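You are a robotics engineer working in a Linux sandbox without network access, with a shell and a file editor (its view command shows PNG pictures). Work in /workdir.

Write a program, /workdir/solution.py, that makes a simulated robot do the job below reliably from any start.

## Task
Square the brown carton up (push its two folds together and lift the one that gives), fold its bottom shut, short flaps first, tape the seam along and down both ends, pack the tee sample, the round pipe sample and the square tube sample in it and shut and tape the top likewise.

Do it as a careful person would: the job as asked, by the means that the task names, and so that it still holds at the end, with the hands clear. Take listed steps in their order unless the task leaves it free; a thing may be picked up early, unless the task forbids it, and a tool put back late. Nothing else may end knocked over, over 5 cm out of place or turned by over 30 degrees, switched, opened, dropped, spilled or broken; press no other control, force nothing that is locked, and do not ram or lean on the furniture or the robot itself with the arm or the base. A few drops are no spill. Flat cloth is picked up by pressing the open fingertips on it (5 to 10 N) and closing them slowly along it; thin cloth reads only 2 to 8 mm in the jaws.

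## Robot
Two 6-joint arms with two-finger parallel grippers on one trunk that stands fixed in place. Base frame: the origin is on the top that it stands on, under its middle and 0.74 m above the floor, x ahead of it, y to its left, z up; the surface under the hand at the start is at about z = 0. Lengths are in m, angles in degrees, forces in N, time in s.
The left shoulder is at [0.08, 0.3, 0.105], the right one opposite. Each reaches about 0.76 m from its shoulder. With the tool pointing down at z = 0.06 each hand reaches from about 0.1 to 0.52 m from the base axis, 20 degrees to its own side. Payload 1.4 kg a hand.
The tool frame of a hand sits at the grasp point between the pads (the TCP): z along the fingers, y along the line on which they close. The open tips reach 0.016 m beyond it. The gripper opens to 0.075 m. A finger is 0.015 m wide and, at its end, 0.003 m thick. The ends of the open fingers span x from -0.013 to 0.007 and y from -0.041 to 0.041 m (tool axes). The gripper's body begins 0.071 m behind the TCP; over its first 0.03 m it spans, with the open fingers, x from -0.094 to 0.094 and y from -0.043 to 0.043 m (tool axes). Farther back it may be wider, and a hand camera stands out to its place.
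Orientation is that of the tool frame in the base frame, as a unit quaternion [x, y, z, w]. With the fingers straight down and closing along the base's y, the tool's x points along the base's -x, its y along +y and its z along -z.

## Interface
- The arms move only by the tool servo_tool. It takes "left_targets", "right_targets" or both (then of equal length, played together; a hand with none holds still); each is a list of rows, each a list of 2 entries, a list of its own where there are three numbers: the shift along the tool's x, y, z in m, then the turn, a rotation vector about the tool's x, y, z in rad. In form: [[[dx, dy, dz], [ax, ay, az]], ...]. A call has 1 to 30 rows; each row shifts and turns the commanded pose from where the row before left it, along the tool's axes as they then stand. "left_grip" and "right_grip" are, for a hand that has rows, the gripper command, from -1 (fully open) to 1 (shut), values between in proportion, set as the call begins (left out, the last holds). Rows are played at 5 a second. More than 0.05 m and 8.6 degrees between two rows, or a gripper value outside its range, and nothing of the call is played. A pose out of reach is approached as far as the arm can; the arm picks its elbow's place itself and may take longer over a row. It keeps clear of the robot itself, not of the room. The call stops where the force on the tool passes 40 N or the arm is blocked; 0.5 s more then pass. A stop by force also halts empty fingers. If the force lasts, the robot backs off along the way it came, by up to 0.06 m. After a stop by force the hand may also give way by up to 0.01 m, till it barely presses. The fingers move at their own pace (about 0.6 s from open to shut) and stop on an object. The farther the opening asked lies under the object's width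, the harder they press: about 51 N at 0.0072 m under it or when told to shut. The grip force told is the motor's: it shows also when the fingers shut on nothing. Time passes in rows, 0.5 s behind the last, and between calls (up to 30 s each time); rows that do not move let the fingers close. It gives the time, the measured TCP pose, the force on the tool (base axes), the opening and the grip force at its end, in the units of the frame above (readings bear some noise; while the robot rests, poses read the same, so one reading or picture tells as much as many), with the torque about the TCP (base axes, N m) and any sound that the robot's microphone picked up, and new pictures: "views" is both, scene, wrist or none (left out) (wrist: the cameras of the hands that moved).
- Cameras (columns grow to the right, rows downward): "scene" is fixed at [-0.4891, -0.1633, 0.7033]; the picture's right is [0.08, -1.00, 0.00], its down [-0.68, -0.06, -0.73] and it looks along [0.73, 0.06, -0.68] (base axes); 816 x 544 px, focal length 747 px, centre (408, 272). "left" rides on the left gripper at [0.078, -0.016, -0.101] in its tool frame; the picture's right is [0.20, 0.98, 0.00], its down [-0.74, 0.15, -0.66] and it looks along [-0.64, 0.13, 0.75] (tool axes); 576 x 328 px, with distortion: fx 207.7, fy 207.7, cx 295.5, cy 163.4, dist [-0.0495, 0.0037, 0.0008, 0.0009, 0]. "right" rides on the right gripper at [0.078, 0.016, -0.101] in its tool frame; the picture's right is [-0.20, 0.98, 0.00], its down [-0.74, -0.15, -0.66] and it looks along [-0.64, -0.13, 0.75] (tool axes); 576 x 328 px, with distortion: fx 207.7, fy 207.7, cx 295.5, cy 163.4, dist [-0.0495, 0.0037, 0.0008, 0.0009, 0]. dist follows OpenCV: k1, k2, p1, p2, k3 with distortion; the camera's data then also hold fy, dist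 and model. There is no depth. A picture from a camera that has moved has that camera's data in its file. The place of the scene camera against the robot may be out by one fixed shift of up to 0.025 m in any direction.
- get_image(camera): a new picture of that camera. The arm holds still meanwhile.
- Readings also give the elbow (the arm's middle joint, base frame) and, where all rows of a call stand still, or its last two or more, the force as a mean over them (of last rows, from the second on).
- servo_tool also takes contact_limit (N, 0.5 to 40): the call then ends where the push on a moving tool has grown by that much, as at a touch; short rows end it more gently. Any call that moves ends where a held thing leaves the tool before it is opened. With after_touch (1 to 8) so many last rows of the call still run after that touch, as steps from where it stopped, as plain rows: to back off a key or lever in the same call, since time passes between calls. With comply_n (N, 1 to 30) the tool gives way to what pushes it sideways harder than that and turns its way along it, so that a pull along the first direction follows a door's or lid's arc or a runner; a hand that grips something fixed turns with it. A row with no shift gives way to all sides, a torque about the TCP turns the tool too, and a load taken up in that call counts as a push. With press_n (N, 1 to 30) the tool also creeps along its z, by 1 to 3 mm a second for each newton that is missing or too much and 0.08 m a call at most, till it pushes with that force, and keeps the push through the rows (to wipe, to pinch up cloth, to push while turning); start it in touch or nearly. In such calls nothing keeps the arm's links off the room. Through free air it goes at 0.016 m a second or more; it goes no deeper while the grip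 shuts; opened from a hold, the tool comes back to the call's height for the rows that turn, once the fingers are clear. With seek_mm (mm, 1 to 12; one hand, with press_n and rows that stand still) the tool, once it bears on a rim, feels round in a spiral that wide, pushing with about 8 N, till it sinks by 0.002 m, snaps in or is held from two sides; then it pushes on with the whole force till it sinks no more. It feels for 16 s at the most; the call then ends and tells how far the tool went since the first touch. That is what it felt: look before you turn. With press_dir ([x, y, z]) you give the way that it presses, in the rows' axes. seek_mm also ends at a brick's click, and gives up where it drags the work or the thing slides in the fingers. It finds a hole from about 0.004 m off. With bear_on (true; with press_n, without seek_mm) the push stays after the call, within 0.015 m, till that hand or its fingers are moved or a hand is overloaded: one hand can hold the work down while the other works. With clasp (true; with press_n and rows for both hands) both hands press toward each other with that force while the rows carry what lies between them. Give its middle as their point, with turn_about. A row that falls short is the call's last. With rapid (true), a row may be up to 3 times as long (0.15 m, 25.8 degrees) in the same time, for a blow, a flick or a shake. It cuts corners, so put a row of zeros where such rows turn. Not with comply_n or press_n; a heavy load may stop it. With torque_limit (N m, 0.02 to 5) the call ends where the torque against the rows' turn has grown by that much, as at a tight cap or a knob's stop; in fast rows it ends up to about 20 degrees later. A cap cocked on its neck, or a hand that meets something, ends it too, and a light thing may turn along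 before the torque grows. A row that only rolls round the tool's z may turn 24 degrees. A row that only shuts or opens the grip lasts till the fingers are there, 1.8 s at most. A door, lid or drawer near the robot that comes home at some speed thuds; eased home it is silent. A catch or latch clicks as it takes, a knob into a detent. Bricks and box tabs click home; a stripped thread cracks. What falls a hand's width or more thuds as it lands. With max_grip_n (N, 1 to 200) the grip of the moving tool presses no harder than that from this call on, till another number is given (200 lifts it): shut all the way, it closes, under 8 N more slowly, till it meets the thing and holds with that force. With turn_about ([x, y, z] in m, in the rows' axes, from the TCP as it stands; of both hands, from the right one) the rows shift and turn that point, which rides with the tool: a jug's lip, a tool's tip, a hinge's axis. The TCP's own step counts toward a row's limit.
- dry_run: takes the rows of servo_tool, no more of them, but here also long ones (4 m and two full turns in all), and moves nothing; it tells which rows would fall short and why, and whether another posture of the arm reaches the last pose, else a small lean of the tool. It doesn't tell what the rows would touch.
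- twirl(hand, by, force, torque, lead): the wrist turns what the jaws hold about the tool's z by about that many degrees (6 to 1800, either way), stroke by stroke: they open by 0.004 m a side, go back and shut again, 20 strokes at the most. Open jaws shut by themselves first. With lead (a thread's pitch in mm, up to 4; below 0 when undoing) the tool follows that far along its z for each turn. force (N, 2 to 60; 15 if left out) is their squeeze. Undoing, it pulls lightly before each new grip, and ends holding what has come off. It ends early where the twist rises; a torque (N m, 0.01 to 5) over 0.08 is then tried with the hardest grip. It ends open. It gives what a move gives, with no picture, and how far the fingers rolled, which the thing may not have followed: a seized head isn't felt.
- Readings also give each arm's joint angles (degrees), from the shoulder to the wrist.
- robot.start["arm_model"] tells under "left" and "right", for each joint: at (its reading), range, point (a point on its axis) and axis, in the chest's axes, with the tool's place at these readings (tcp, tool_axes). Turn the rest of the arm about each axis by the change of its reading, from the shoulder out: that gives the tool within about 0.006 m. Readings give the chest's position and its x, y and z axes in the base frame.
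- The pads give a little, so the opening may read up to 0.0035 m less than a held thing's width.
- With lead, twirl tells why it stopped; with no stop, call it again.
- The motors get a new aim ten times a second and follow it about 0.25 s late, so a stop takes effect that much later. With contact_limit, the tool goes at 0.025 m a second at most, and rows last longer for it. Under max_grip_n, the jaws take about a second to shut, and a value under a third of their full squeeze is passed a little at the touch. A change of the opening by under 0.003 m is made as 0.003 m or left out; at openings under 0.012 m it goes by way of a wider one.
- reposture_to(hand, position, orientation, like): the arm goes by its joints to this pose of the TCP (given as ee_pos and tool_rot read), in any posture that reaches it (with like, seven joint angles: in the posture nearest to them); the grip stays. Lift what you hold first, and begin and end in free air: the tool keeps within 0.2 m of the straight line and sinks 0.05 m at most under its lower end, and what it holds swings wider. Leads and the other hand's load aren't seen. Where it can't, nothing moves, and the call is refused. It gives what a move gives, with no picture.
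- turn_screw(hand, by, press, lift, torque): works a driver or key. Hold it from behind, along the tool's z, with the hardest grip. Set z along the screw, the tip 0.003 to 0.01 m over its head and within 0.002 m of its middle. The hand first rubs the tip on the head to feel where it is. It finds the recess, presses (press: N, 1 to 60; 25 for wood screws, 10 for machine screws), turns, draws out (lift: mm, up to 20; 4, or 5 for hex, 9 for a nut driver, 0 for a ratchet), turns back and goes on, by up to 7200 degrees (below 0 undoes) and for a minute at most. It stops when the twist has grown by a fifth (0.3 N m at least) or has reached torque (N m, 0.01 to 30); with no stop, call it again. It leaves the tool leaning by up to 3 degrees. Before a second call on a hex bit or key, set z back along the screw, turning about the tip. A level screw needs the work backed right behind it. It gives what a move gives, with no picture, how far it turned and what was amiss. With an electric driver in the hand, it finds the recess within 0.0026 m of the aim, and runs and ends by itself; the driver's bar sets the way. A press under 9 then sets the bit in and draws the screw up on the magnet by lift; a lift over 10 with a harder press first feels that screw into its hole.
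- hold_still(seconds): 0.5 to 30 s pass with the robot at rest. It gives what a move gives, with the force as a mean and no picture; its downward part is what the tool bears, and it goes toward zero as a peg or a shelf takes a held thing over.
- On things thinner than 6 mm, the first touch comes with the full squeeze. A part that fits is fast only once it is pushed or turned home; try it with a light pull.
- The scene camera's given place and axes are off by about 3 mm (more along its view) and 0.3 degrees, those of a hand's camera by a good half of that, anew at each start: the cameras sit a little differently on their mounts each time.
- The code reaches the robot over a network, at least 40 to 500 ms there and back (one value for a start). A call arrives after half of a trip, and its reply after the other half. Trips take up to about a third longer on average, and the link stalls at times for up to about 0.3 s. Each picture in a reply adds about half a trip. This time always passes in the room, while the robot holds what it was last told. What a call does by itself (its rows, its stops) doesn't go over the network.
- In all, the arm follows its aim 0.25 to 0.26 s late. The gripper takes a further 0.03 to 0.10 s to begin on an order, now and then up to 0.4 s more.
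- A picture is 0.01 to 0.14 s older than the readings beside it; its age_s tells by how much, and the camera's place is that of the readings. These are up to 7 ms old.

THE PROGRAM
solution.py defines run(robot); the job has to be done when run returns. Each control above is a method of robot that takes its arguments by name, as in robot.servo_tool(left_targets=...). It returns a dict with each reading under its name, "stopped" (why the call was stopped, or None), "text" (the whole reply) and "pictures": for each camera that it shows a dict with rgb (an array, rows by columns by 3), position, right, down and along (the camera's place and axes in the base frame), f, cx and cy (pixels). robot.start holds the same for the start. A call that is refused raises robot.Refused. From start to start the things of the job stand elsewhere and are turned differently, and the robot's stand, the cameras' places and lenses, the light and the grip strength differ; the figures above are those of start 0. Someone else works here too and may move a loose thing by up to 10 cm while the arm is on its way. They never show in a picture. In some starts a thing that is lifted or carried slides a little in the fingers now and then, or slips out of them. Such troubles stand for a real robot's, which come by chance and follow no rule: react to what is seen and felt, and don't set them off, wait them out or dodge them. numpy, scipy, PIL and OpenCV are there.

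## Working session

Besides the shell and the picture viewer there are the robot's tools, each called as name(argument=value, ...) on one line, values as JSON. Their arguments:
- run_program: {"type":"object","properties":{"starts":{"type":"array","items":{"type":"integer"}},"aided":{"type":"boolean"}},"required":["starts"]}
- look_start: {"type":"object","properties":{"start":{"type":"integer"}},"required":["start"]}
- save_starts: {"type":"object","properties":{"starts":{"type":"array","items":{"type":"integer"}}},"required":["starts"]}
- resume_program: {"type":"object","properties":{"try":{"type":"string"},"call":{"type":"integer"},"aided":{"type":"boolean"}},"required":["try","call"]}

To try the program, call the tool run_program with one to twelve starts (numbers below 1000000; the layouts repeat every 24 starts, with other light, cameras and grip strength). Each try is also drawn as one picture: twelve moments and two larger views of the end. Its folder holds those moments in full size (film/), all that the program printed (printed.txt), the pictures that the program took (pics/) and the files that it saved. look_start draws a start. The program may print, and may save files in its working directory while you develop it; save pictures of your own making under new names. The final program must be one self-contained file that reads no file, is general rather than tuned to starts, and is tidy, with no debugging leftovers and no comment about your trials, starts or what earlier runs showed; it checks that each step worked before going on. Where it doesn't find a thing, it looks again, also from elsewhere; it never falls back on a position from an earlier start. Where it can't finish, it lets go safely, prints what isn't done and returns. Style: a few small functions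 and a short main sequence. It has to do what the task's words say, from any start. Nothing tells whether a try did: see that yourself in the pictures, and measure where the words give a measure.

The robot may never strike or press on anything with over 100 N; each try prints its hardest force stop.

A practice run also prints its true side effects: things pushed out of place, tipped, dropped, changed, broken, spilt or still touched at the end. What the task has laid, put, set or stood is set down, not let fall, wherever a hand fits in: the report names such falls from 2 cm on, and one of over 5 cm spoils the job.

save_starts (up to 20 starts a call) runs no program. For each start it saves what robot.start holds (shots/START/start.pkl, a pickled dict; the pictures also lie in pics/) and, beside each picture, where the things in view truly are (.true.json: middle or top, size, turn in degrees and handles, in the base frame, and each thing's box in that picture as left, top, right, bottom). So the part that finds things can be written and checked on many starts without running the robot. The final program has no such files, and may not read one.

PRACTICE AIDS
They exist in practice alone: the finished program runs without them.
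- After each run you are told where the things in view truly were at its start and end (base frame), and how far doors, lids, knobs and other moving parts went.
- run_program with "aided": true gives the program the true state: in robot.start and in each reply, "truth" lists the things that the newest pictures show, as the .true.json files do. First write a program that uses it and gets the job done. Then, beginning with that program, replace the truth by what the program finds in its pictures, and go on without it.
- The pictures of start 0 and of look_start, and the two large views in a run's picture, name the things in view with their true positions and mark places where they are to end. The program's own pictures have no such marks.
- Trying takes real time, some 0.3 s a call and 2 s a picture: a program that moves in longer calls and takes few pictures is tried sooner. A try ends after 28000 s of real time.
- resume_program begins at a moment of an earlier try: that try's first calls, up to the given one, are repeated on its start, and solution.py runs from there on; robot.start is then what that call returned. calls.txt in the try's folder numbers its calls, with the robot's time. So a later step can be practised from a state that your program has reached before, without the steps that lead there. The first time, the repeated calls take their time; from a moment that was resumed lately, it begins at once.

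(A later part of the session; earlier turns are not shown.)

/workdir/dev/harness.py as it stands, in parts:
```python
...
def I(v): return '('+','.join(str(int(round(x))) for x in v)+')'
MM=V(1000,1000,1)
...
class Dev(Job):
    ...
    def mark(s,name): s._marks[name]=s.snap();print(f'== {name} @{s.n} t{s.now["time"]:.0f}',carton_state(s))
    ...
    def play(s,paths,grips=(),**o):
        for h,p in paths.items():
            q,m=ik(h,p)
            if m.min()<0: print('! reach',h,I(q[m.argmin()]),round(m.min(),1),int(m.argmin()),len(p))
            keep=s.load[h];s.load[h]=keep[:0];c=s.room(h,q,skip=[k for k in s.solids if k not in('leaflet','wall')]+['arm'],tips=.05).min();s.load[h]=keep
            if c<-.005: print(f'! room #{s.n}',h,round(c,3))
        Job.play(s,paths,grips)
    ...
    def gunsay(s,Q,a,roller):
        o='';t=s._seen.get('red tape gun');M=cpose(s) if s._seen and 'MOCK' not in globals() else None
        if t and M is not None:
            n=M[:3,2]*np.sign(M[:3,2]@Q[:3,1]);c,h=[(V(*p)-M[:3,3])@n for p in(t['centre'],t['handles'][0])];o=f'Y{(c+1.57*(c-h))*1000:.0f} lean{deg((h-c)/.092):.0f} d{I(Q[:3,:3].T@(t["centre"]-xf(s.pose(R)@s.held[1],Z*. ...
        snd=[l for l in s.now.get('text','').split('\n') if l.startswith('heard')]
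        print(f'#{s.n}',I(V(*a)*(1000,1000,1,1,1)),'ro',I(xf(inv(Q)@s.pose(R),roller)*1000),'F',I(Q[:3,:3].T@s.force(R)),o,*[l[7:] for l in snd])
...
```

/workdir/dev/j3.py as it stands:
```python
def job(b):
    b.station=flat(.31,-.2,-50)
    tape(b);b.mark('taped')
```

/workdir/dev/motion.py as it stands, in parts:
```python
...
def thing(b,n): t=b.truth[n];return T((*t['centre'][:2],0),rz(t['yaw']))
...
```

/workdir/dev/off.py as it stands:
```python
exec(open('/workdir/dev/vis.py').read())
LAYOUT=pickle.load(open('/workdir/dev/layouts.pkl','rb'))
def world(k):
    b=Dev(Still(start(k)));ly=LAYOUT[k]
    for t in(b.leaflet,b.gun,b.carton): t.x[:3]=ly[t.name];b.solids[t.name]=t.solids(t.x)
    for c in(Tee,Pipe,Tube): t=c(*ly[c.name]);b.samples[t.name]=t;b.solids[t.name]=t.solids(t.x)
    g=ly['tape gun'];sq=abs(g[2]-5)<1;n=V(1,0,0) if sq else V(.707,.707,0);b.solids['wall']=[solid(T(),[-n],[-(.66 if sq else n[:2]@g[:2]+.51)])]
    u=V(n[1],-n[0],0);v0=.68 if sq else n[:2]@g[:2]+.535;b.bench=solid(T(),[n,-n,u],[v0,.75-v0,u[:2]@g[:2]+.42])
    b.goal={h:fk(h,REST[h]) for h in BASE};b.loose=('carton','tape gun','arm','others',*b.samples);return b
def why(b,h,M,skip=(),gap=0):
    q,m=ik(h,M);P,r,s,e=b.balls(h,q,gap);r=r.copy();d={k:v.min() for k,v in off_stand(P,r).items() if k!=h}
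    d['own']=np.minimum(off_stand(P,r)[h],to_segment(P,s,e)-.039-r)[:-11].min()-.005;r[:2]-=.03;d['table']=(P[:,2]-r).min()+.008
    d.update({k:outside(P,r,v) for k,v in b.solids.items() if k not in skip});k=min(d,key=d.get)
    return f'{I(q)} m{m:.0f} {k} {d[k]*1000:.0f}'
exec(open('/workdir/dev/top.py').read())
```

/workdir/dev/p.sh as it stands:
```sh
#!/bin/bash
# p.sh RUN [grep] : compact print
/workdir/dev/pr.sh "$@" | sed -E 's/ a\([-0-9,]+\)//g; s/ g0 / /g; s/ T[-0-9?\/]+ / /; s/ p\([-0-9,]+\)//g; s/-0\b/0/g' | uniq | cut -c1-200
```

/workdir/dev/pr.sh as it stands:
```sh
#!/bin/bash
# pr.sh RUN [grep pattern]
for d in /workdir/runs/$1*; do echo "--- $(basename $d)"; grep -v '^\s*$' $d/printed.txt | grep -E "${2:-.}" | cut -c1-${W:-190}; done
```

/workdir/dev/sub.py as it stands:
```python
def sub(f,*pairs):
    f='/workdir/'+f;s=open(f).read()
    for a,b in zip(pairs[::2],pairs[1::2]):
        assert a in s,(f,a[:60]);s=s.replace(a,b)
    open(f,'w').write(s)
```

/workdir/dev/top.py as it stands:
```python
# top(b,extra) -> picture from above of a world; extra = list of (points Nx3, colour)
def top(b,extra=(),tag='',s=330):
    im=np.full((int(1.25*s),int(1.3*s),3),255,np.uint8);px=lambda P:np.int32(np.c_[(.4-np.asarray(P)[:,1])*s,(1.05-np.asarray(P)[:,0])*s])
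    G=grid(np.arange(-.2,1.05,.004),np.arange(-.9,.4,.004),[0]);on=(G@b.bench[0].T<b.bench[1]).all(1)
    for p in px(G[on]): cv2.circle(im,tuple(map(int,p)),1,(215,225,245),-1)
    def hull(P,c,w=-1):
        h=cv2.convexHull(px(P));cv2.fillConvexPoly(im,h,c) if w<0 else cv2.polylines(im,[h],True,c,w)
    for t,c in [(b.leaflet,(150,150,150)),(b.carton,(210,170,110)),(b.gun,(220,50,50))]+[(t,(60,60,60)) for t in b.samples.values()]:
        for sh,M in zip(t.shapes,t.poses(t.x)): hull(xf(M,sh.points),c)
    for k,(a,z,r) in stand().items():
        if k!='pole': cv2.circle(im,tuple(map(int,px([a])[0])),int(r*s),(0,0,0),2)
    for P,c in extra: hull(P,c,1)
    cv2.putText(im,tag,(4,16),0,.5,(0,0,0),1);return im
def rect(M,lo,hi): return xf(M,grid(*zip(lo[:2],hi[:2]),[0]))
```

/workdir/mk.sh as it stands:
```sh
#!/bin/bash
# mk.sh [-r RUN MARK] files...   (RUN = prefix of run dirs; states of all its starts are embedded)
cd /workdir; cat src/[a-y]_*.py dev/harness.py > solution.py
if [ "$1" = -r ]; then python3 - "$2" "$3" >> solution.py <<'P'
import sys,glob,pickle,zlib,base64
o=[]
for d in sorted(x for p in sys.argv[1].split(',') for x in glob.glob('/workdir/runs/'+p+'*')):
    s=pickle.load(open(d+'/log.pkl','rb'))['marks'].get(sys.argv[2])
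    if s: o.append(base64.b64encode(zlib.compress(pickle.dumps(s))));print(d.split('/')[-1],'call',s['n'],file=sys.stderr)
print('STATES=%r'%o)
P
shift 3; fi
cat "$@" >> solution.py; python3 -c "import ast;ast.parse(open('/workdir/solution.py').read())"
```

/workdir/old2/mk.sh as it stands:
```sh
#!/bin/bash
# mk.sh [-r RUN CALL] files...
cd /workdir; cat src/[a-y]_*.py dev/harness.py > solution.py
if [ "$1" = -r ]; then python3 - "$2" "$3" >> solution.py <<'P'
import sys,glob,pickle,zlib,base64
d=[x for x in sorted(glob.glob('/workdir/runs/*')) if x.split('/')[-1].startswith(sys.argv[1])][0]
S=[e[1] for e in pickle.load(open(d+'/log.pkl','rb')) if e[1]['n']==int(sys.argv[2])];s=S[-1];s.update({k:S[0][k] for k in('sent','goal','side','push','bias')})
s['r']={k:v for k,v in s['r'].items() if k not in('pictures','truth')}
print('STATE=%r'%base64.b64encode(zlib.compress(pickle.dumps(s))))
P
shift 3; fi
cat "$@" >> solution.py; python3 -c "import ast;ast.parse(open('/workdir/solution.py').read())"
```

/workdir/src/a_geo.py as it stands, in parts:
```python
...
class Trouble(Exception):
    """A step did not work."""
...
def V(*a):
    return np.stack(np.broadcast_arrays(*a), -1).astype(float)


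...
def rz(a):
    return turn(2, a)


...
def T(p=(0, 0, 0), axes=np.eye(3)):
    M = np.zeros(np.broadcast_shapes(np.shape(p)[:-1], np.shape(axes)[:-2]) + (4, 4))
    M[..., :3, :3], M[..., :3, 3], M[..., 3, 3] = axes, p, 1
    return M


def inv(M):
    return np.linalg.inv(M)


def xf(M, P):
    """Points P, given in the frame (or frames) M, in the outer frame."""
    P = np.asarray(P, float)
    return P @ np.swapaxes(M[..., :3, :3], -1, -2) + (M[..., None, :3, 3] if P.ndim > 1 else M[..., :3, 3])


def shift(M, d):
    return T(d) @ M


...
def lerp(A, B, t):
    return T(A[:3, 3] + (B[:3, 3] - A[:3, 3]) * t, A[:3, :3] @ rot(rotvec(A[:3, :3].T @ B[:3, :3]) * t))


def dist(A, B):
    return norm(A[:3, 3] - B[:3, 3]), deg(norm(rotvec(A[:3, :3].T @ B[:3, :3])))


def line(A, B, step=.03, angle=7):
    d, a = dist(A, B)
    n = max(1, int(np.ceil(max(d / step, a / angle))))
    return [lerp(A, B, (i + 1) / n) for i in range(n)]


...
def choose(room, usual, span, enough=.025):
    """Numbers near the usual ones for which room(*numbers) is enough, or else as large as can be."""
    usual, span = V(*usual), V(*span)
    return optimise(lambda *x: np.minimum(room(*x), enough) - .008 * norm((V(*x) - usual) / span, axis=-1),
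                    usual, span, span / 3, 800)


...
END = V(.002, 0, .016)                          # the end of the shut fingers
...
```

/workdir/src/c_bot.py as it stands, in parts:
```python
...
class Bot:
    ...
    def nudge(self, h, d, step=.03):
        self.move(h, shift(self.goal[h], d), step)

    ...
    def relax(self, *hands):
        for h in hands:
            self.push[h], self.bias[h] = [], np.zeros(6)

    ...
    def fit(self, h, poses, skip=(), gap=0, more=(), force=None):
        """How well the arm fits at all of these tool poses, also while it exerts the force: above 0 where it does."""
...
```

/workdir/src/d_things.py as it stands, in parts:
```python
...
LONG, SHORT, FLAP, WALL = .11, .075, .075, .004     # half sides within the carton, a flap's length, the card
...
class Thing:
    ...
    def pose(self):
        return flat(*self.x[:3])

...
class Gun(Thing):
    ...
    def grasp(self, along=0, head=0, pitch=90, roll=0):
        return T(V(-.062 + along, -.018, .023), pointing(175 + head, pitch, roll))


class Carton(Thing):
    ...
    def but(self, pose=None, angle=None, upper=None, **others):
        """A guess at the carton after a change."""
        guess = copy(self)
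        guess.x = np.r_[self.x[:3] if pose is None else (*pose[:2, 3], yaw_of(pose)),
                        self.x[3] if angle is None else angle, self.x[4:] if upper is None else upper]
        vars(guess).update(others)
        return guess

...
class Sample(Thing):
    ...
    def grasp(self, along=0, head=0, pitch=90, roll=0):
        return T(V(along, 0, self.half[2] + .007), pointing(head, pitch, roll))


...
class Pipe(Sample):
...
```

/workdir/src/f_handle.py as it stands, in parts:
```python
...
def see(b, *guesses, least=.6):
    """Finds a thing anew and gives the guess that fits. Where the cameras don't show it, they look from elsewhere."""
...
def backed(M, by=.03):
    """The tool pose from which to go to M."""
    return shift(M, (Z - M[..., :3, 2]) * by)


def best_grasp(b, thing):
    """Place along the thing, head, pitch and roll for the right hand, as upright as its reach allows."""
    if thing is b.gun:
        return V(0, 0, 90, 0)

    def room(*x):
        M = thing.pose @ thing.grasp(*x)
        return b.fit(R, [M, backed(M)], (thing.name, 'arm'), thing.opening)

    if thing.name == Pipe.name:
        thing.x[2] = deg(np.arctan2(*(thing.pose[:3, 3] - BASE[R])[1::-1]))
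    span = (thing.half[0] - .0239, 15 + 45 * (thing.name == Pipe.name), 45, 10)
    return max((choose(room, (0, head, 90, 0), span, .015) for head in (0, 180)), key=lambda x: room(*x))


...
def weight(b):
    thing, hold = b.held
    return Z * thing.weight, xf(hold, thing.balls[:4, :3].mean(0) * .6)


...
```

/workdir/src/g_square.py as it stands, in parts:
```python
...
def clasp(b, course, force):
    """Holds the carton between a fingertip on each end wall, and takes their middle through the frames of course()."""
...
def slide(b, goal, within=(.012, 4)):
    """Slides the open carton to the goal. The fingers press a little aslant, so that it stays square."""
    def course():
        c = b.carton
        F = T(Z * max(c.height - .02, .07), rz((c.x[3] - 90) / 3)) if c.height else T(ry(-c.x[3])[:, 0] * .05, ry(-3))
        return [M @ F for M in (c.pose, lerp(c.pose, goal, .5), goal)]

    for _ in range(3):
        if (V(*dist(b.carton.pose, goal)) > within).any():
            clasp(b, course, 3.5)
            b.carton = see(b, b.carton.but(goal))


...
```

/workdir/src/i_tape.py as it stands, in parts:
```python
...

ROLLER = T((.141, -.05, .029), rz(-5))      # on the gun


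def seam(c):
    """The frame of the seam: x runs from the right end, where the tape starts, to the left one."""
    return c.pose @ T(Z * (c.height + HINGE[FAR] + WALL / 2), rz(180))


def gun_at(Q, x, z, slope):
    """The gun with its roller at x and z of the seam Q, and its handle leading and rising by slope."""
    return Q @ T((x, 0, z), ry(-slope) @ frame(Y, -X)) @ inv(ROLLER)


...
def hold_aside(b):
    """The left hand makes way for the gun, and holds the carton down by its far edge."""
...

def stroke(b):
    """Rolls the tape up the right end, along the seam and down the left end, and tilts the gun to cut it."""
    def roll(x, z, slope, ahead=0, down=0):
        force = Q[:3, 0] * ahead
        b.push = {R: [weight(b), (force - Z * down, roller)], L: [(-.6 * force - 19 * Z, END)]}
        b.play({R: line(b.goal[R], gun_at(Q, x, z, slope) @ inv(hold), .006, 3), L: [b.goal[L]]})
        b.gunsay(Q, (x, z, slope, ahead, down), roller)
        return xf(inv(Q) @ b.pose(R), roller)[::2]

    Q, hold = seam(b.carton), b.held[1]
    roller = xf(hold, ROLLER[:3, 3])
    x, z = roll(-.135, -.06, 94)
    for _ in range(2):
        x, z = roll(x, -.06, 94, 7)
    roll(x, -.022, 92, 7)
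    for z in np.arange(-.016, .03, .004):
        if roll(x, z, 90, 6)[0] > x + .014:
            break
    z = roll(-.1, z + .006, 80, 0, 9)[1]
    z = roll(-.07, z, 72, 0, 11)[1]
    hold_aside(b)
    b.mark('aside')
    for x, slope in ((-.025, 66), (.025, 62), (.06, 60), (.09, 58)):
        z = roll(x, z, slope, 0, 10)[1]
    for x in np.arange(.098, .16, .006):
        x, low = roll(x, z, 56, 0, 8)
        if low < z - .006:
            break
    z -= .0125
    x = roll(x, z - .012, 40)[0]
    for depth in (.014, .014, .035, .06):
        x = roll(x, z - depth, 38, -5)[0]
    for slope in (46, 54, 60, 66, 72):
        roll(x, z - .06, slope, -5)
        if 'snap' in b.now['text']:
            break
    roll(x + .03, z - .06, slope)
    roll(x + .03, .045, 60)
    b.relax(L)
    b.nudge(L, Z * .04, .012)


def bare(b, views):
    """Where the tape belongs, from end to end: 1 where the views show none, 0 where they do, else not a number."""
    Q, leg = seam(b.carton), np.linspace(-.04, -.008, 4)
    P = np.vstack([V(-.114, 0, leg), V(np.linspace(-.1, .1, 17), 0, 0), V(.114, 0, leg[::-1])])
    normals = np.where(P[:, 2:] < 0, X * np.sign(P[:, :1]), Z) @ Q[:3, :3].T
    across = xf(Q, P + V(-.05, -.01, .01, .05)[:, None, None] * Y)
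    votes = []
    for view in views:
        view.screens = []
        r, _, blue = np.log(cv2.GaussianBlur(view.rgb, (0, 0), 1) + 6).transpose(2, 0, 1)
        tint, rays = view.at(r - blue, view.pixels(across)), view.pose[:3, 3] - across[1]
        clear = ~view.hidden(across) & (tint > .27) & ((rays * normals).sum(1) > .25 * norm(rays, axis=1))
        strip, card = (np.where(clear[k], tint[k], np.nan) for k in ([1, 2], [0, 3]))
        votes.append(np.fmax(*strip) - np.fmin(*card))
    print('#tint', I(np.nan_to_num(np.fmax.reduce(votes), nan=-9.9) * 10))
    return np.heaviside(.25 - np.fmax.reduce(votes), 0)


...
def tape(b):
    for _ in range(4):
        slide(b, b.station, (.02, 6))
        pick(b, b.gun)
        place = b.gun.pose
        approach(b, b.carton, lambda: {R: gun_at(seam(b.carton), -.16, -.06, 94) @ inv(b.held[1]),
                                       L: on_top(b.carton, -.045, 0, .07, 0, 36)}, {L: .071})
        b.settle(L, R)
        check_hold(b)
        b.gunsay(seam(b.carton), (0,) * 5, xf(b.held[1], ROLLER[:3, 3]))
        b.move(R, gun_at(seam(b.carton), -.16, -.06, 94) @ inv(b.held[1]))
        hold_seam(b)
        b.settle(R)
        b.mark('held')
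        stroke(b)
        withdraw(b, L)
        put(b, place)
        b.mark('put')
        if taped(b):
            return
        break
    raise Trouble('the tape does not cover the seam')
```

```bash
cd /workdir && cat dev/sub.py && python3 - <<'E'
exec(open('dev/sub.py').read())
s=open('src/i_tape.py').read()
a=s.index('def stroke(b):');z=s.index('def bare(b, views):')
s=s[:a]+'''def stroke(b):
    """Rolls the tape up the right end, along the seam and down the left end, and tilts the gun to cut it."""
    def roll(x, z, slope, ahead=0, down=0, wait=0):
        force, goal = Q[:3, 0] * ahead, gun_at(Q, x, z, slope) @ inv(hold)
        b.push = {R: [weight(b), (force - Z * down, roller)], L: [(-.6 * force - 19 * Z, END)]}
        b.play({R: line(b.goal[R], goal, .006, 3) + [goal] * wait, L: [b.goal[L]]})
        b.gunsay(Q, (x, z, slope, ahead, down), roller)
        p = xf(inv(Q) @ b.pose(R), roller)
        if abs(p[1]) > .025 or (down and p[2] < -.012 and p[0] < .09):
            raise Trouble('the tape gun is off its way')
        return p[::2]

    Q, hold = seam(b.carton), b.held[1]
    roller = xf(hold, ROLLER[:3, 3])
    for ahead in (0, 2, 4, 6):
        roll(-RIM, -.06, 93, ahead, wait=1)
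    wall = roll(-RIM, -.025, 92, 6)[0]
    for up in np.arange(-.016, .03, .004):
        x, z = roll(wall, up, 90, 6)
        if x > wall + .012 and z > -.005:
            break
    z = roll(-.1, z, 80, 0, 9)[1]
    z = roll(-.07, z, 72, 0, 11)[1]
    hold_aside(b)
    b.mark('aside')
    for x, slope in ((-.025, 66), (.025, 62), (.06, 60), (.09, 58)):
        z = roll(x, z, slope, 0, 10)[1]
    for x in np.arange(.098, .16, .006):
        x, low = roll(x, z, 56, 0, 8)
        if low < z - .006:
            break
    z -= .0125
    x = roll(x, z - .012, 40)[0]
    for depth in (.014, .014, .035, .06):
        x = roll(x, z - depth, 38, -5)[0]
    for slope in (46, 54, 60, 66, 72):
        roll(x, z - .06, slope, -5)
        if 'snap' in b.now['text']:
            break
    roll(x + .03, z - .06, slope)
    roll(x + .03, .045, 60)
    b.relax(L)
    b.nudge(L, Z * .04, .012)


'''+s[z:]
s=s.replace('''# on the gun
''','''# on the gun
RIM = LONG + WALL + .0125                   # where the roller runs on an end wall
''')
s=s.replace("slide(b, b.station, (.02, 6))","slide(b, shift(b.station @ T(axes=rz(-5)), X * .02))").replace("-.06, 94)","-.06, 93)")
open('src/i_tape.py','w').write(s)
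sub('src/f_handle.py',"return V(0, 0, 90, 0)","return V(0, 0, 80, 0)")
E
./mk.sh -r 075_start12 shut dev/j3.py; cat dev/mock.py | head -70
```

```text
def sub(f,*pairs):
    f='/workdir/'+f;s=open(f).read()
    for a,b in zip(pairs[::2],pairs[1::2]):
        assert a in s,(f,a[:60]);s=s.replace(a,b)
    open(f,'w').write(s)
# kinematic stand-in: catches crashes, reach and self-collision before a real run.  mock.py START[,START..] [v]
import sys,io,contextlib,os,json;os.chdir('/tmp')
G={'__name__':'sol','MOCK':1};exec(open('/workdir/solution.py').read(),G);globals().update({k:v for k,v in G.items() if k!='__name__'})
LAYOUT=pickle.load(open('/workdir/dev/layouts.pkl','rb'))
class Mock:
    class Refused(Exception): pass
    def __init__(s,k):
        s.start=pickle.load(open(f'/workdir/shots/{k%24}/start.pkl','rb'));s.pics=s.start['pictures']
        s.cmd={h:T(s.start[h+'_ee_pos'],Rotation.from_quat(s.start[h+'_tool_rot']).as_matrix()) for h in BASE}
        if 'STATES' in G:
            st=[pickle.loads(zlib.decompress(base64.b64decode(x))) for x in G['STATES']];st=min(st,key=lambda a:norm(a['leaflet'][2]['x'][:2]-LAYOUT[k%24]['leaflet'][:2]));s.cmd=st['sent'];s.start=dict(st['r'],pictures=s.pics)
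        s.r=dict(s.start,text='',stopped=None)
    def servo_tool(s,views=None,**a):
        s.r=r=dict(s.r)
        for h in BASE:
            for d,w in a.get(h+'_targets',[]): s.cmd[h]=s.cmd[h]@T(d,rot(w))
            M=s.cmd[h];r[h+'_ee_pos']=M[:3,3];r[h+'_tool_rot']=Rotation.from_matrix(M[:3,:3]).as_quat()
            if h+'_grip' in a: r[h+'_finger_gap']=.0375*(1-a[h+'_grip'])
        r['time']+=.5+.2*max(len(a.get(h+'_targets',[])) for h in BASE);return r
    def get_image(s,camera): return {'pictures':s.pics}
_leads=Bot.leads
def leads(s,h,path):
    q,a=_leads(s,h,path);c=s.own_room(h,q+a).min()
    if c<-.012: print(f'! guard #{s.n}',h,round(c,3))
    return q,a*0
Mock.dry_run=lambda s,**a:{'text':''}
Bot.leads=leads;Bot.look=lambda s,*c:[];Bot.view=lambda s,*c:None;Dev.view=Bot.view;Dev.snap=lambda s:dict.fromkeys(('n','seen','r','goal','fix','push'))
def touch(s,h,goal,*a,**k): s.move(h,goal);return goal
Bot.touch=touch
def find(b,ts,views,*a,**k):
    t=ts[0]
    if not hasattr(t,'share'): t.x[:3]=LAYOUT[K%24][t.name]
    t.share=1;b.solids[t.name]=t.solids(t.x);return t
G['find']=find
if os.path.exists('/workdir/dev/mock_more.py'): exec(open('/workdir/dev/mock_more.py').read())
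for K in eval(sys.argv[1]+','):
    o=io.StringIO();t0=time.time()
    with contextlib.redirect_stdout(o): G['run'](Mock(K))
    print('START',K,f'{time.time()-t0:.0f}s')
    for l in o.getvalue().split('\n'):
        if l.strip() and (l[0] not in '#=' or len(sys.argv)>2): print(' ',l[:200])075_start12 call 459
```

resume_program(try="075_start12", call=459, aided=true)

```text
start 12: the program ran to its end; ended at 790 s after 53 calls; force stops 0; side effects: none; picture: runs/079_start12/film.png
truly, at the start (base frame, m): tee sample middle [0.763, -0.298, 0.018], turned 95.0 degrees; brown carton inside top [0.145, -0.155, 0.079], turned -72.0 degrees; round pipe sample middle [0.749, -0.124, 0.019], turned 77.0 degrees; square tube sample middle [0.68, -0.454, 0.015], turned -110.0 degrees; brown carton back top flap middle [0.318, -0.257, 0.011], turned to 0.0 degrees (shut 90.0, open 0.0); brown carton back wall middle [0.233, -0.284, 0.011], turned to 178.0 degrees (shut 90.0, open 0.0); red tape gun middle [0.471, -0.48, 0.029], turned 50.0 degrees; leaflet middle [0.466, 0.017, 0.133], turned -43.0 degrees; brown carton front top flap middle [0.273, -0.114, 0.002], turned to 0.0 degrees (shut 90.0, open 0.0); brown carton back bottom flap middle [0.149, -0.311, 0.011], turned to 0.0 degrees (shut 90.0, open 0.0); brown carton left top flap middle [0.258, -0.082, 0.008], turned to 0.0 degrees (shut 90.0, open 0.0); brown carton left wall middle [0.177, -0.108, 0.008], turned to 2.0 degrees (shut 90.0, open 0.0); brown carton front bottom flap middle [0.103, -0.168, 0.002], turned to 0.0 degrees (shut 90.0, open 0.0); brown carton left bottom flap middle [0.096, -0.133, 0.008], turned to 0.0 degrees (shut 90.0, open 0.0)
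truly, at the end (base frame, m): brown carton middle [0.261, -0.254, 0.127], turned -50.0 degrees; tee sample middle [0.763, -0.298, 0.018], turned 95.0 degrees; brown carton inside top [0.319, -0.204, 0.171], turned -50.0 degrees; round pipe sample middle [0.749, -0.124, 0.019], turned 77.0 degrees; square tube sample middle [0.68, -0.454, 0.015], turned -110.0 degrees; brown carton right wall middle [0.394, -0.292, 0.127], turned to 87.4 degrees (shut 90.0, open 0.0); brown carton right top flap middle [0.394, -0.292, 0.042], turned to -0.0 degrees (shut 90.0, open 0.0); brown carton right bottom flap middle [0.371, -0.262, 0.17], turned to 95.0 degrees (shut 90.0, open 0.0); brown carton back wall middle [0.382, -0.159, 0.127], turned to 92.6 degrees (shut 90.0, open 0.0); brown carton front bottom flap middle [0.284, -0.234, 0.2], turned to 53.0 degrees (shut 90.0, open 0.0); brown carton back bottom flap middle [0.359, -0.179, 0.2], turned to 53.1 degrees (shut 90.0, open 0.0); brown carton front top flap middle [0.261, -0.253, 0.038], turned to 1.0 degrees (shut 90.0, open 0.0); brown carton back top flap middle [0.382, -0.16, 0.038], turned to 0.6 degrees (shut 90.0, open 0.0); red tape gun middle [0.557, -0.414, 0.029], turned 41.0 degrees; brown carton left bottom flap middle [0.273, -0.151, 0.17], turned to 95.4 degrees (shut 90.0, open 0.0); brown carton left wall middle [0.249, -0.121, 0.127], turned to 87.4 degrees (shut 90.0, open 0.0)
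truly, parts that move: brown carton back top flap turns from 90 (shut) to 0 (open) degrees: 0 at the start, 0 to 0.6 on the way, 0.6 at the end; brown carton back wall turns from 90 (shut) to 0 (open) degrees: 178 at the start, 92.6 to 178 on the way, 92.6 at the end; brown carton front top flap turns from 90 (shut) to 0 (open) degrees: 0 at the start, 0 to 2 on the way, 1 at the end; brown carton back bottom flap turns from 90 (shut) to 0 (open) degrees: 0 at the start, 0 to 53.3 on the way, 53.1 at the end; brown carton left top flap turns from 90 (shut) to 0 (open) degrees: 0 at the start, 0 to 0.8 on the way, 0.8 at the end; brown carton left wall turns from 90 (shut) to 0 (open) degrees: 2 at the start, 2 to 87.4 on the way, 87.4 at the end; brown carton front bottom flap turns from 90 (shut) to 0 (open) degrees: 0 at the start, 0 to 53.2 on the way, 53 at the end; brown carton left bottom flap turns from 90 (shut) to 0 (open) degrees: 0 at the start, 0 to 95.4 on the way, 95.4 at the end
```

```bash
cd /workdir && dev/p.sh 079
```

```text
--- 079_start12
#pins {'left': ('(-1,21,13)', 0.021), 'right': ('(124,34,-169)', 0.007)}
#464 find carton 3v 0.93 (297,-208,-45,93,96,53,94,48)  err (2,0)(0,0)
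#470 pin |l e(0,-2,3) F(-4,9,0) |r e(-1,0,-2) F(6,-9,-1) W87.4 B95/95/53/53 C(294,-213,127)(-42,0,-90)
#471 pin |l e(-2,-3,-7) F(-3,-6,0) |r e(-1,0,-2) F(7,-7,-1) W87.4 B95/95/53/53 C(306,-212,127)(-44,0,-90)
#472 pin |l e(0,-2,-6) F(-1,-5,0) |r e(-2,-1,-2) F(6,-8,-1) W87.4 B95/95/53/53 C(321,-208,127)(-49,0,-90)
#477 find carton 3v 0.90 (322,-208,-49,93,96,53,94,48)  err (1,0)(0,0)
#pins {'left': ('(0,20,0)', 0.024), 'right': ('(126,34,-171)', 0.009)}
#482 find carton 3v 0.89 (322,-206,-49,93,96,53,94,49)  err (2,1)(0,0)
#487 pin |l e(0,0,1) F(-5,9,-1) |r e(-1,1,-2) F(5,-8,-1) W87.4 B95/95/53/53 C(317,-211,127)(-46,0,-90)
#488 pin |l e(-2,0,-10) F(-2,-5,0) |r e(-1,1,-2) F(8,-7,-1) W87.4 B95/95/53/53 C(315,-211,127)(-46,0,-90)
#489 pin |l e(0,0,-7) F(-1,-5,0) |r e(-1,0,-2) F(8,-8,-1) W87.4 B95/95/53/53 C(319,-208,127)(-49,0,-90)
#494 find carton 3v 0.88 (320,-208,-49,93,96,53,94,49)  err (2,0)(0,0)
#pins {'left': ('(0,20,0)', 0.024), 'right': ('(124,29,-176)', 0.009)}
#499 find carton 3v 0.89 (320,-208,-50,93,96,53,94,49)  err (1,0)(-1,0)
#504 pin |l e(1,-1,1) F(-5,8,-1) |r e(-1,0,-2) F(4,-7,-2) W87.4 B95/95/53/53 C(318,-211,127)(-48,0,-90)
#505 pin |l e(0,-1,-8) F(-2,-5,0) |r e(0,0,-2) F(7,-8,-2) W87.4 B95/95/53/53 C(318,-210,127)(-47,0,-90)
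#506 pin |l e(-1,-1,-6) F(-2,-5,0) |r e(-1,0,-3) F(6,-8,-1) W87.4 B95/95/53/53 C(322,-207,127)(-50,0,-90)
#511 find carton 3v 0.90 (323,-207,-50,93,96,53,94,50)  err (2,0)(0,0)
TROUBLE the right hand cannot reach there ['job:1911', 'tape:1776', 'pick:1168', 'approach:1121', 'bring:1100']
== end @512 t790 W87.4 B95/95/53/53 C(322,-207,127)(-50,0,-90)
```

```bash
cd /workdir && cat > dev/scan6.py <<'E'
exec(open('/workdir/dev/off.py').read())
for k in sorted(LAYOUT):
    b=world(k);o=[]
    for p in(70,80,90,100):
        M=b.gun.pose@b.gun.grasp(0,0,p);o.append((b.fit(R,[M,backed(M)],('tape gun','arm'),.06)*1000))
    print(k,I(b.gun.x*MM),I(o),why(b,R,backed(b.gun.pose@b.gun.grasp(0,0,80)),('tape gun',)),'leaf',I(b.leaflet.x*MM),'cart',I(b.carton.x[:3]*MM))
E
python3 dev/scan6.py
```

```text
0 (401,-410,50) (8,24,38,41) (-30,19,90,73,10,106) m12 carton 104 leaf (404,40,-44) cart (103,-145,-45)
1 (471,-551,50) (-48,-43,-40,-39) (-40,65,14,102,10,95) m-14 carton 76 leaf (499,-42,-54) cart (96,-172,-45)
2 (436,-445,50) (4,19,30,39) (-32,30,74,78,10,104) m10 carton 100 leaf (356,50,-33) cart (127,-162,-49)
3 (401,-410,50) (8,24,38,41) (-30,19,90,73,10,106) m12 carton 104 leaf (404,44,-45) cart (103,-145,-45)
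4 (401,-410,50) (8,24,38,41) (-30,19,90,73,10,106) m12 carton 104 leaf (403,41,-44) cart (103,-145,-45)
5 (401,-410,50) (8,24,38,41) (-30,19,90,73,10,106) m12 carton 104 leaf (406,42,-45) cart (103,-145,-45)
6 (401,-410,50) (8,24,38,41) (-30,19,90,73,10,106) m12 carton 90 leaf (396,66,-40) cart (122,-180,-42)
7 (401,-410,50) (8,24,38,41) (-30,19,90,73,10,106) m12 carton 104 leaf (404,41,-44) cart (103,-145,-45)
8 (401,-410,50) (8,24,38,41) (-30,19,90,73,10,106) m12 carton 104 leaf (404,41,-44) cart (103,-145,-45)
9 (401,-480,50) (15,25,31,35) (-39,28,78,75,10,97) m13 carton 100 leaf (422,34,-35) cart (134,-158,-67)
10 (144,-523,5) (32,43,45,41) (-87,-5,118,68,10,93) m20 table 106 leaf (473,-237,-94) cart (205,-9,-107)
11 (144,-523,5) (32,43,45,41) (-87,-5,118,68,10,93) m20 table 106 leaf (479,-259,-97) cart (167,-27,-120)
12 (471,-480,50) (-20,-2,11,21) (-33,44,52,86,10,102) m2 carton 91 leaf (466,17,-43) cart (188,-141,-72)
13 (401,-480,50) (15,25,31,35) (-39,28,78,75,10,97) m13 carton 103 leaf (392,36,-32) cart (146,-148,-34)
14 (471,-480,50) (-20,-2,11,21) (-33,44,52,86,10,102) m2 carton 92 leaf (440,-40,-61) cart (102,-175,-43)
15 (471,-480,50) (-20,-2,11,21) (-33,44,52,86,10,102) m2 carton 94 leaf (512,-60,-39) cart (169,-181,-45)
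16 (471,-551,50) (-48,-43,-40,-39) (-40,65,14,102,10,95) m-14 carton 76 leaf (406,-22,-41) cart (157,-186,-67)
17 (471,-480,50) (-20,-2,11,21) (-33,44,52,86,10,102) m2 carton 92 leaf (475,77,-49) cart (202,-160,-69)
18 (401,-410,50) (8,24,38,41) (-30,19,90,73,10,106) m12 carton 104 leaf (404,43,-45) cart (103,-145,-45)
19 (401,-480,50) (15,25,31,35) (-39,28,78,75,10,97) m13 carton 101 leaf (356,-46,-47) cart (99,-160,-46)
20 (401,-410,50) (8,24,38,41) (-30,19,90,73,10,106) m12 carton 104 leaf (358,43,-30) cart (109,-138,-43)
22 (144,-523,5) (32,43,45,41) (-87,-5,118,68,10,93) m20 table 106 leaf (480,-94,-106) cart (169,-23,-86)
23 (401,-480,50) (15,25,31,35) (-39,28,78,75,10,97) m13 carton 102 leaf (330,8,-58) cart (144,-195,-52)
```

```bash
cd /workdir && python3 - <<'E'
exec(open('dev/sub.py').read())
sub('src/f_handle.py','''    if thing is b.gun:
        return V(0, 0, 80, 0)

''','','''    if thing.name == Pipe.name:
        thing.x[2]''','''    if thing is b.gun:
        return choose(room, (0, 0, 80, 0), (.008, 1, 15, 20), .006)
    if thing.name == Pipe.name:
        thing.x[2]''')
sub('src/g_square.py','''        return [M @ F for M in (c.pose, lerp(c.pose, goal, .5), goal)]

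    for _ in range(3):
        if (V(*dist(b.carton.pose, goal)) > within).any():
            clasp(b, course, 3.5)
            b.carton = see(b, b.carton.but(goal))
''','''        return [M @ F for M in (c.pose, lerp(c.pose, aim, .5), aim)]

    aim = goal
    for _ in range(3):
        if (V(*dist(b.carton.pose, goal)) > within).any():
            clasp(b, course, 3.5)
            b.carton = see(b, b.carton.but(goal))
            if (V(*dist(b.carton.pose, aim)) < (.025, 10)).all():
                aim = lerp(goal, aim @ inv(b.carton.pose) @ goal, .7)
''')
E
cat > dev/scan6.py <<'E'
exec(open('/workdir/dev/off.py').read())
for k in (0,1,2,12,10,99):
    b=world(k%99)
    if k==99: b.gun.x=V(.557,-.414,41)
    x=best_grasp(b,b.gun);M=b.gun.pose@b.gun.grasp(*x)
    print(k,I(b.gun.x*MM),I(x*V(1000,1,1,1)),b.fit(R,[M,backed(M)],('tape gun','arm'),.06),why(b,R,backed(M),('tape gun',)))
E
./mk.sh -r 075_start12 shut dev/j3.py; python3 dev/scan6.py
```

```text
0 (401,-410,50) (0,0,80,0) 0.02357946328066152 (-30,19,90,73,10,106) m12 carton 104
1 (471,-551,50) (2,0,95,20) -0.008610472356619851 (-45,53,39,88,-5,110) m-0 carton 86
2 (436,-445,50) (0,0,80,0) 0.01871945933622843 (-32,30,74,78,10,104) m10 carton 100
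12 (471,-480,50) (0,0,85,3) 0.006045263755642267 (-35,42,57,83,5,103) m5 carton 92
10 (144,-523,5) (0,0,80,0) 0.04332057042796123 (-87,-5,118,68,10,93) m20 table 106
99 (557,-414,41) (-1,0,94,-6) 0.006249480440208863 (-26,47,49,82,-3,112) m6 carton 89075_start12 call 459
```

```bash
cd /workdir && sed -i 's/(.008, 1, 15, 20), .006)/(.008, 1, 15, 28), .006)/' src/f_handle.py && ./mk.sh -r 075_start12 shut dev/j3.py && python3 dev/scan6.py | sed -n 2p; cat dev/mock_more.py; python3 dev/mock.py 12
```

```text
1 (471,-551,50) (1,0,95,26) -0.004444317144774885 (-45,50,43,87,-5,116) m1 carton 87
def chart(b,views):
    ly=LAYOUT[K%24];g=ly['tape gun'];sq=abs(g[2]-5)<1;n=V(1,0,0) if sq else V(.707,.707,0);u=V(n[1],-n[0],0);v0=.68 if sq else n[:2]@g[:2]+.535;u0=u[:2]@g[:2]
    b.solids['wall']=[solid(T(),[-n],[-v0+.025])];b.bench=solid(T(),[n,-n,u],[v0,.75-v0,u0+.42]);b.bare=(CELLS@n<v0)&(CELLS@n>v0-.75)&(CELLS@u<u0+.42)
    for k,v in ly.items():
        if 'sample' in k or 'insul' in k: b.bare&=norm(CELLS[...,:2]-v[:2],axis=-1)>.045
    b.bare&=outside(CELLS[...,None,:]+Z*.001,.005,b.obstacles(['clutter']))>0
def find_samples(b,views):
    chart(b,views)
    for k in(Tee,Pipe,Tube): t=k(*LAYOUT[K%24][k.name]);t.share=1;b.samples[t.name]=t;b.solids[t.name]=t.solids(t.x)
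G.update(chart=chart,find_samples=find_samples)
_grip=Bot.grip
def grip(s,h,v,**k):
    _grip(s,h,v,**k)
    if v==1 and h==R:
        import inspect;f=inspect.stack()[1].frame.f_locals
        if 'thing' in f: s.now['right_finger_gap']=f.get('width') or f['thing'].width
Bot.grip=grip
G['check_hold']=lambda b:None
_n=[0]
def bare(b,views):
    _n[0]+=1;return np.zeros(25)*(1 if _n[0]%5 in(3,4,0) else np.nan)
G['bare']=bare
START 12 22s
     dry 
  ! guard #507 right -0.053
  ! guard #509 right -0.057
  ! guard #511 right -0.048
  ! guard #511 left -0.017
  ! guard #513 right -0.025
  ! guard #513 left -0.017
  ! guard #515 right -0.012
  ! guard #515 left -0.014
  ! guard #547 right -0.015
  ! guard #548 right -0.024
  ! guard #550 right -0.031
  TROUBLE no free way for the left hand ['job:1913', 'tape:1790', 'withdraw:1084', 'travel:750']075_start12 call 459
```

resume_program(try="075_start12", call=459, aided=true)

```text
start 12: the program ran to its end; ended at 868 s after 124 calls; force stops 0; side effects: lab carton back bottom is still touched; lab tape gun is still touched; picture: runs/080_start12/film.png
truly, at the start (base frame, m): tee sample middle [0.763, -0.298, 0.018], turned 95.0 degrees; brown carton inside top [0.145, -0.155, 0.079], turned -72.0 degrees; round pipe sample middle [0.749, -0.124, 0.019], turned 77.0 degrees; square tube sample middle [0.68, -0.454, 0.015], turned -110.0 degrees; brown carton back top flap middle [0.318, -0.257, 0.011], turned to 0.0 degrees (shut 90.0, open 0.0); brown carton back wall middle [0.233, -0.284, 0.011], turned to 178.0 degrees (shut 90.0, open 0.0); red tape gun middle [0.471, -0.48, 0.029], turned 50.0 degrees; leaflet middle [0.466, 0.017, 0.133], turned -43.0 degrees; brown carton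 front top flap middle [0.273, -0.114, 0.002], turned to 0.0 degrees (shut 90.0, open 0.0); brown carton back bottom flap middle [0.149, -0.311, 0.011], turned to 0.0 degrees (shut 90.0, open 0.0); brown carton left top flap middle [0.258, -0.082, 0.008], turned to 0.0 degrees (shut 90.0, open 0.0); brown carton left wall middle [0.177, -0.108, 0.008], turned to 2.0 degrees (shut 90.0, open 0.0); brown carton front bottom flap middle [0.103, -0.168, 0.002], turned to 0.0 degrees (shut 90.0, open 0.0); brown carton left bottom flap middle [0.096, -0.133, 0.008], turned to 0.0 degrees (shut 90.0, open 0.0)
truly, at the end (base frame, m): brown carton middle [0.263, -0.244, 0.127], turned -54.0 degrees; tee sample middle [0.763, -0.298, 0.018], turned 95.0 degrees; brown carton inside top [0.325, -0.199, 0.171], turned -54.0 degrees; round pipe sample middle [0.749, -0.124, 0.019], turned 77.0 degrees; square tube sample middle [0.68, -0.454, 0.015], turned -110.0 degrees; brown carton back bottom flap middle [0.361, -0.181, 0.177], turned to 90.4 degrees (shut 90.0, open 0.0); brown carton back wall middle [0.392, -0.159, 0.127], turned to 92.6 degrees (shut 90.0, open 0.0); brown carton left bottom flap middle [0.283, -0.142, 0.17], turned to 95.3 degrees (shut 90.0, open 0.0); red tape gun middle [0.185, -0.017, 0.275], turned -54.0 degrees; brown carton front bottom flap middle [0.294, -0.221, 0.177], turned to 90.4 degrees (shut 90.0, open 0.0); brown carton left wall middle [0.262, -0.111, 0.127], turned to 87.4 degrees (shut 90.0, open 0.0); brown carton right bottom flap middle [0.372, -0.26, 0.17], turned to 95.1 degrees (shut 90.0, open 0.0); brown carton left top flap middle [0.262, -0.111, 0.042], turned to 0.8 degrees (shut 90.0, open 0.0); leaflet middle [0.465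, 0.017, 0.133], turned -43.0 degrees
truly, parts that move: brown carton back top flap turns from 90 (shut) to 0 (open) degrees: 0 at the start, 0 to 0.8 on the way, 0.8 at the end; brown carton back wall turns from 90 (shut) to 0 (open) degrees: 178 at the start, 92.6 to 178 on the way, 92.6 at the end; brown carton front top flap turns from 90 (shut) to 0 (open) degrees: 0 at the start, 0 to 2 on the way, 0.1 at the end; brown carton back bottom flap turns from 90 (shut) to 0 (open) degrees: 0 at the start, 0 to 90.5 on the way, 90.4 at the end; brown carton left top flap turns from 90 (shut) to 0 (open) degrees: 0 at the start, 0 to 0.8 on the way, 0.8 at the end; brown carton left wall turns from 90 (shut) to 0 (open) degrees: 2 at the start, 2 to 87.4 on the way, 87.4 at the end; brown carton front bottom flap turns from 90 (shut) to 0 (open) degrees: 0 at the start, 0 to 90.5 on the way, 90.4 at the end; brown carton left bottom flap turns from 90 (shut) to 0 (open) degrees: 0 at the start, 0 to 95.4 on the way, 95.3 at the end
```

```bash
cd /workdir && dev/p.sh 080 | grep -v "pin"
```

```text
--- 080_start12
#464 find carton 3v 0.93 (297,-208,-45,93,96,53,94,48)  err (1,0)(0,0)
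#477 find carton 3v 0.91 (322,-207,-50,93,96,53,94,48)  err (1,0)(0,0)
#482 find carton 3v 0.90 (322,-206,-49,92,96,53,94,52)  err (2,1)(0,0)
#494 find carton 3v 0.90 (328,-202,-54,93,96,53,94,53)  err (1,0)(0,0)
#498 find tape gun 3v 0.76 (560,-414,42)  err (3,0)(1)
#514 find carton 3v 0.83 (330,-201,-54,92,96,53,94,53)  err (4,1)(0,-1)
#hold 0.55 (1,1,-7,1,-2,5)
#520 (0,0,0,0,0) ro (-138,0,-57) F (-5,1,-1) Y4 lean1 d(0,3,-2) C(1,4)0
#526 hold |l e(-6,7,-9) F(-2,1,19) g43 W87.4 B95/95/90/90 C(326,-202,126)(-54,0,-90)
#529 find carton 3v 0.89 (328,-201,-54,92,90,90,90,90)  err (1,1)(0,0)
== held @531 t816 W87.4 B95/95/90/90 C(327,-202,126)(-54,0,-90)
#532 (-126,-60,93,0,0) ro (-129,0,-62) F (-8,0,1) Y5 lean-1 d(-1,3,-1) C(0,1)0
#533 (-126,-60,93,2,0) ro (-127,1,-63) F (-8,1,-1) Y5 lean-1 d(-2,3,0) C(0,1)0
#534 (-126,-60,93,4,0) ro (-125,2,-64) F (-9,0,0) Y6 lean-1 d(-3,2,0) C(0,1)0
#535 (-126,-60,93,6,0) ro (-123,4,-65) F (-13,-1,2) Y5 lean-1 d(-3,2,0) C(0,1)0
#536 (-126,-25,92,6,0) ro (-123,4,-30) F (-2,4,-11) Y9 lean-2 d(-3,3,1) C(0,1)0 rip
#537 (-123,-16,90,6,0) ro (-122,3,-26) F (-8,1,-9) Y7 lean-1 d(-3,3,0) C(0,1)0
#538 (-123,-12,90,6,0) ro (-122,3,-20) F (-5,3,-10) Y7 lean-1 d(-3,3,0) C(0,1)0
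#539 (-123,-8,90,6,0) ro (-122,3,-17) F (-4,4,-10) Y8 lean-1 d(-3,3,0) C(0,1)0 rip
#540 (-123,-4,90,6,0) ro (-122,3,-11) F (-3,4,-13) Y8 lean-1 d(-4,3,0) C(0,1)0
#541 (-123,0,90,6,0) ro (-122,4,-6) F (-3,3,-12) Y9 lean-1 d(-3,4,0) C(0,1)0
#542 (-123,4,90,6,0) ro (-118,2,3) F (-3,3,-8) Y6 lean-1 d(-3,3,1) C(0,1)0 rip
#543 (-123,8,90,6,0) ro (-93,2,11) F (1,3,-4) Y5 lean-1 d(-1,3,1) C(0,1)0
#544 (-100,11,80,0,9) ro (-70,4,9) F (-1,2,10) Y3 lean0 d(3,2,2) C(0,1)0
   dry every row is in reach
#546 (-70,9,72,0,11) ro (-67,2,6) F (-2,1,10) Y5 lean0 d(2,4,5) C(0,1)0
#553 side |l e(0,1,-9) F(-3,3,16) W87.4 B95/95/90/90 C(327,-202,126)(-54,0,-90)
== aside @553 t844 W87.4 B95/95/90/90 C(327,-202,126)(-54,0,-90)
#555 (-25,6,66,0,10) ro (-32,3,7) F (-4,0,8) Y9 lean-1 d(1,5,4) C(0,1)0 rip
#557 (25,7,62,0,10) ro (16,5,7) F (-4,-1,8) Y12 lean-2 d(0,5,3) C(0,0)0 rip
#559 (60,7,60,0,10) ro (45,7,10) F (-4,-1,1) Y13 lean-3 d(2,3,1) C(0,0)0
#561 (90,10,58,0,10) ro (71,10,10) F (-5,-2,1) Y16 lean-4 d(2,3,0) C(0,0)0
#563 (98,10,56,0,8) ro (84,9,10) F (-3,-1,-1) Y16 lean-3 d(3,3,-1) C(0,0)0
#565 (104,10,56,0,8) ro (90,9,10) F (-5,-1,-1) Y16 lean-3 d(3,3,0) C(0,0)0
#567 (110,10,56,0,8) ro (95,9,10) F (-5,0,-1) Y14 lean-3 d(3,3,0) C(0,0)0
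#569 (116,10,56,0,8) ro (101,9,10) F (-5,0,-1) Y14 lean-3 d(3,3,-1) C(0,0)0
#571 (122,10,56,0,8) ro (106,9,11) F (-5,0,-2) Y14 lean-3 d(3,3,-1) C(0,0)0 snap
#573 (128,10,56,0,8) ro (112,9,10) F (-6,0,-2) Y15 lean-3 d(3,3,-1) C(0,0)0
#575 (134,10,56,0,8) ro (152,5,-12) F (-3,0,-5) Y9 lean-2 d(4,3,-3) C(0,0)0
   dry right hand would fall short: row 8, 9, 10, 11, 12, 13, 14, 15 (row 8: the arm would meet the other arm; short by 0.006 m and 1.0 degrees; no clear posture reaches the last pose from h
   dry right hand would fall short: row 14, 15 (row 14: the arm would meet the other arm; short by 0.004 m and 1.0 degrees; no clear posture reaches the last pose from here)
#579 (152,-15,40,0,0) ro (153,15,-13) F (-7,2,3) Y31 lean-6 d(2,3,-3) C(0,0)0
   >>#581 ['stopped in row 3 (left hand): the arm was blocked (hand on something outside); the commanded pose is now the measured one']
TROUBLE a move was stopped: stopped in row 3 (left hand): the arm was blocked (hand on something outside); the commanded pose is now the measured one ['job:1913', 'tape:1789', 'stroke:1733',
== end @583 t868 W87.4 B95/95/90/90 C(327,-201,127)(-54,0,-90)
```

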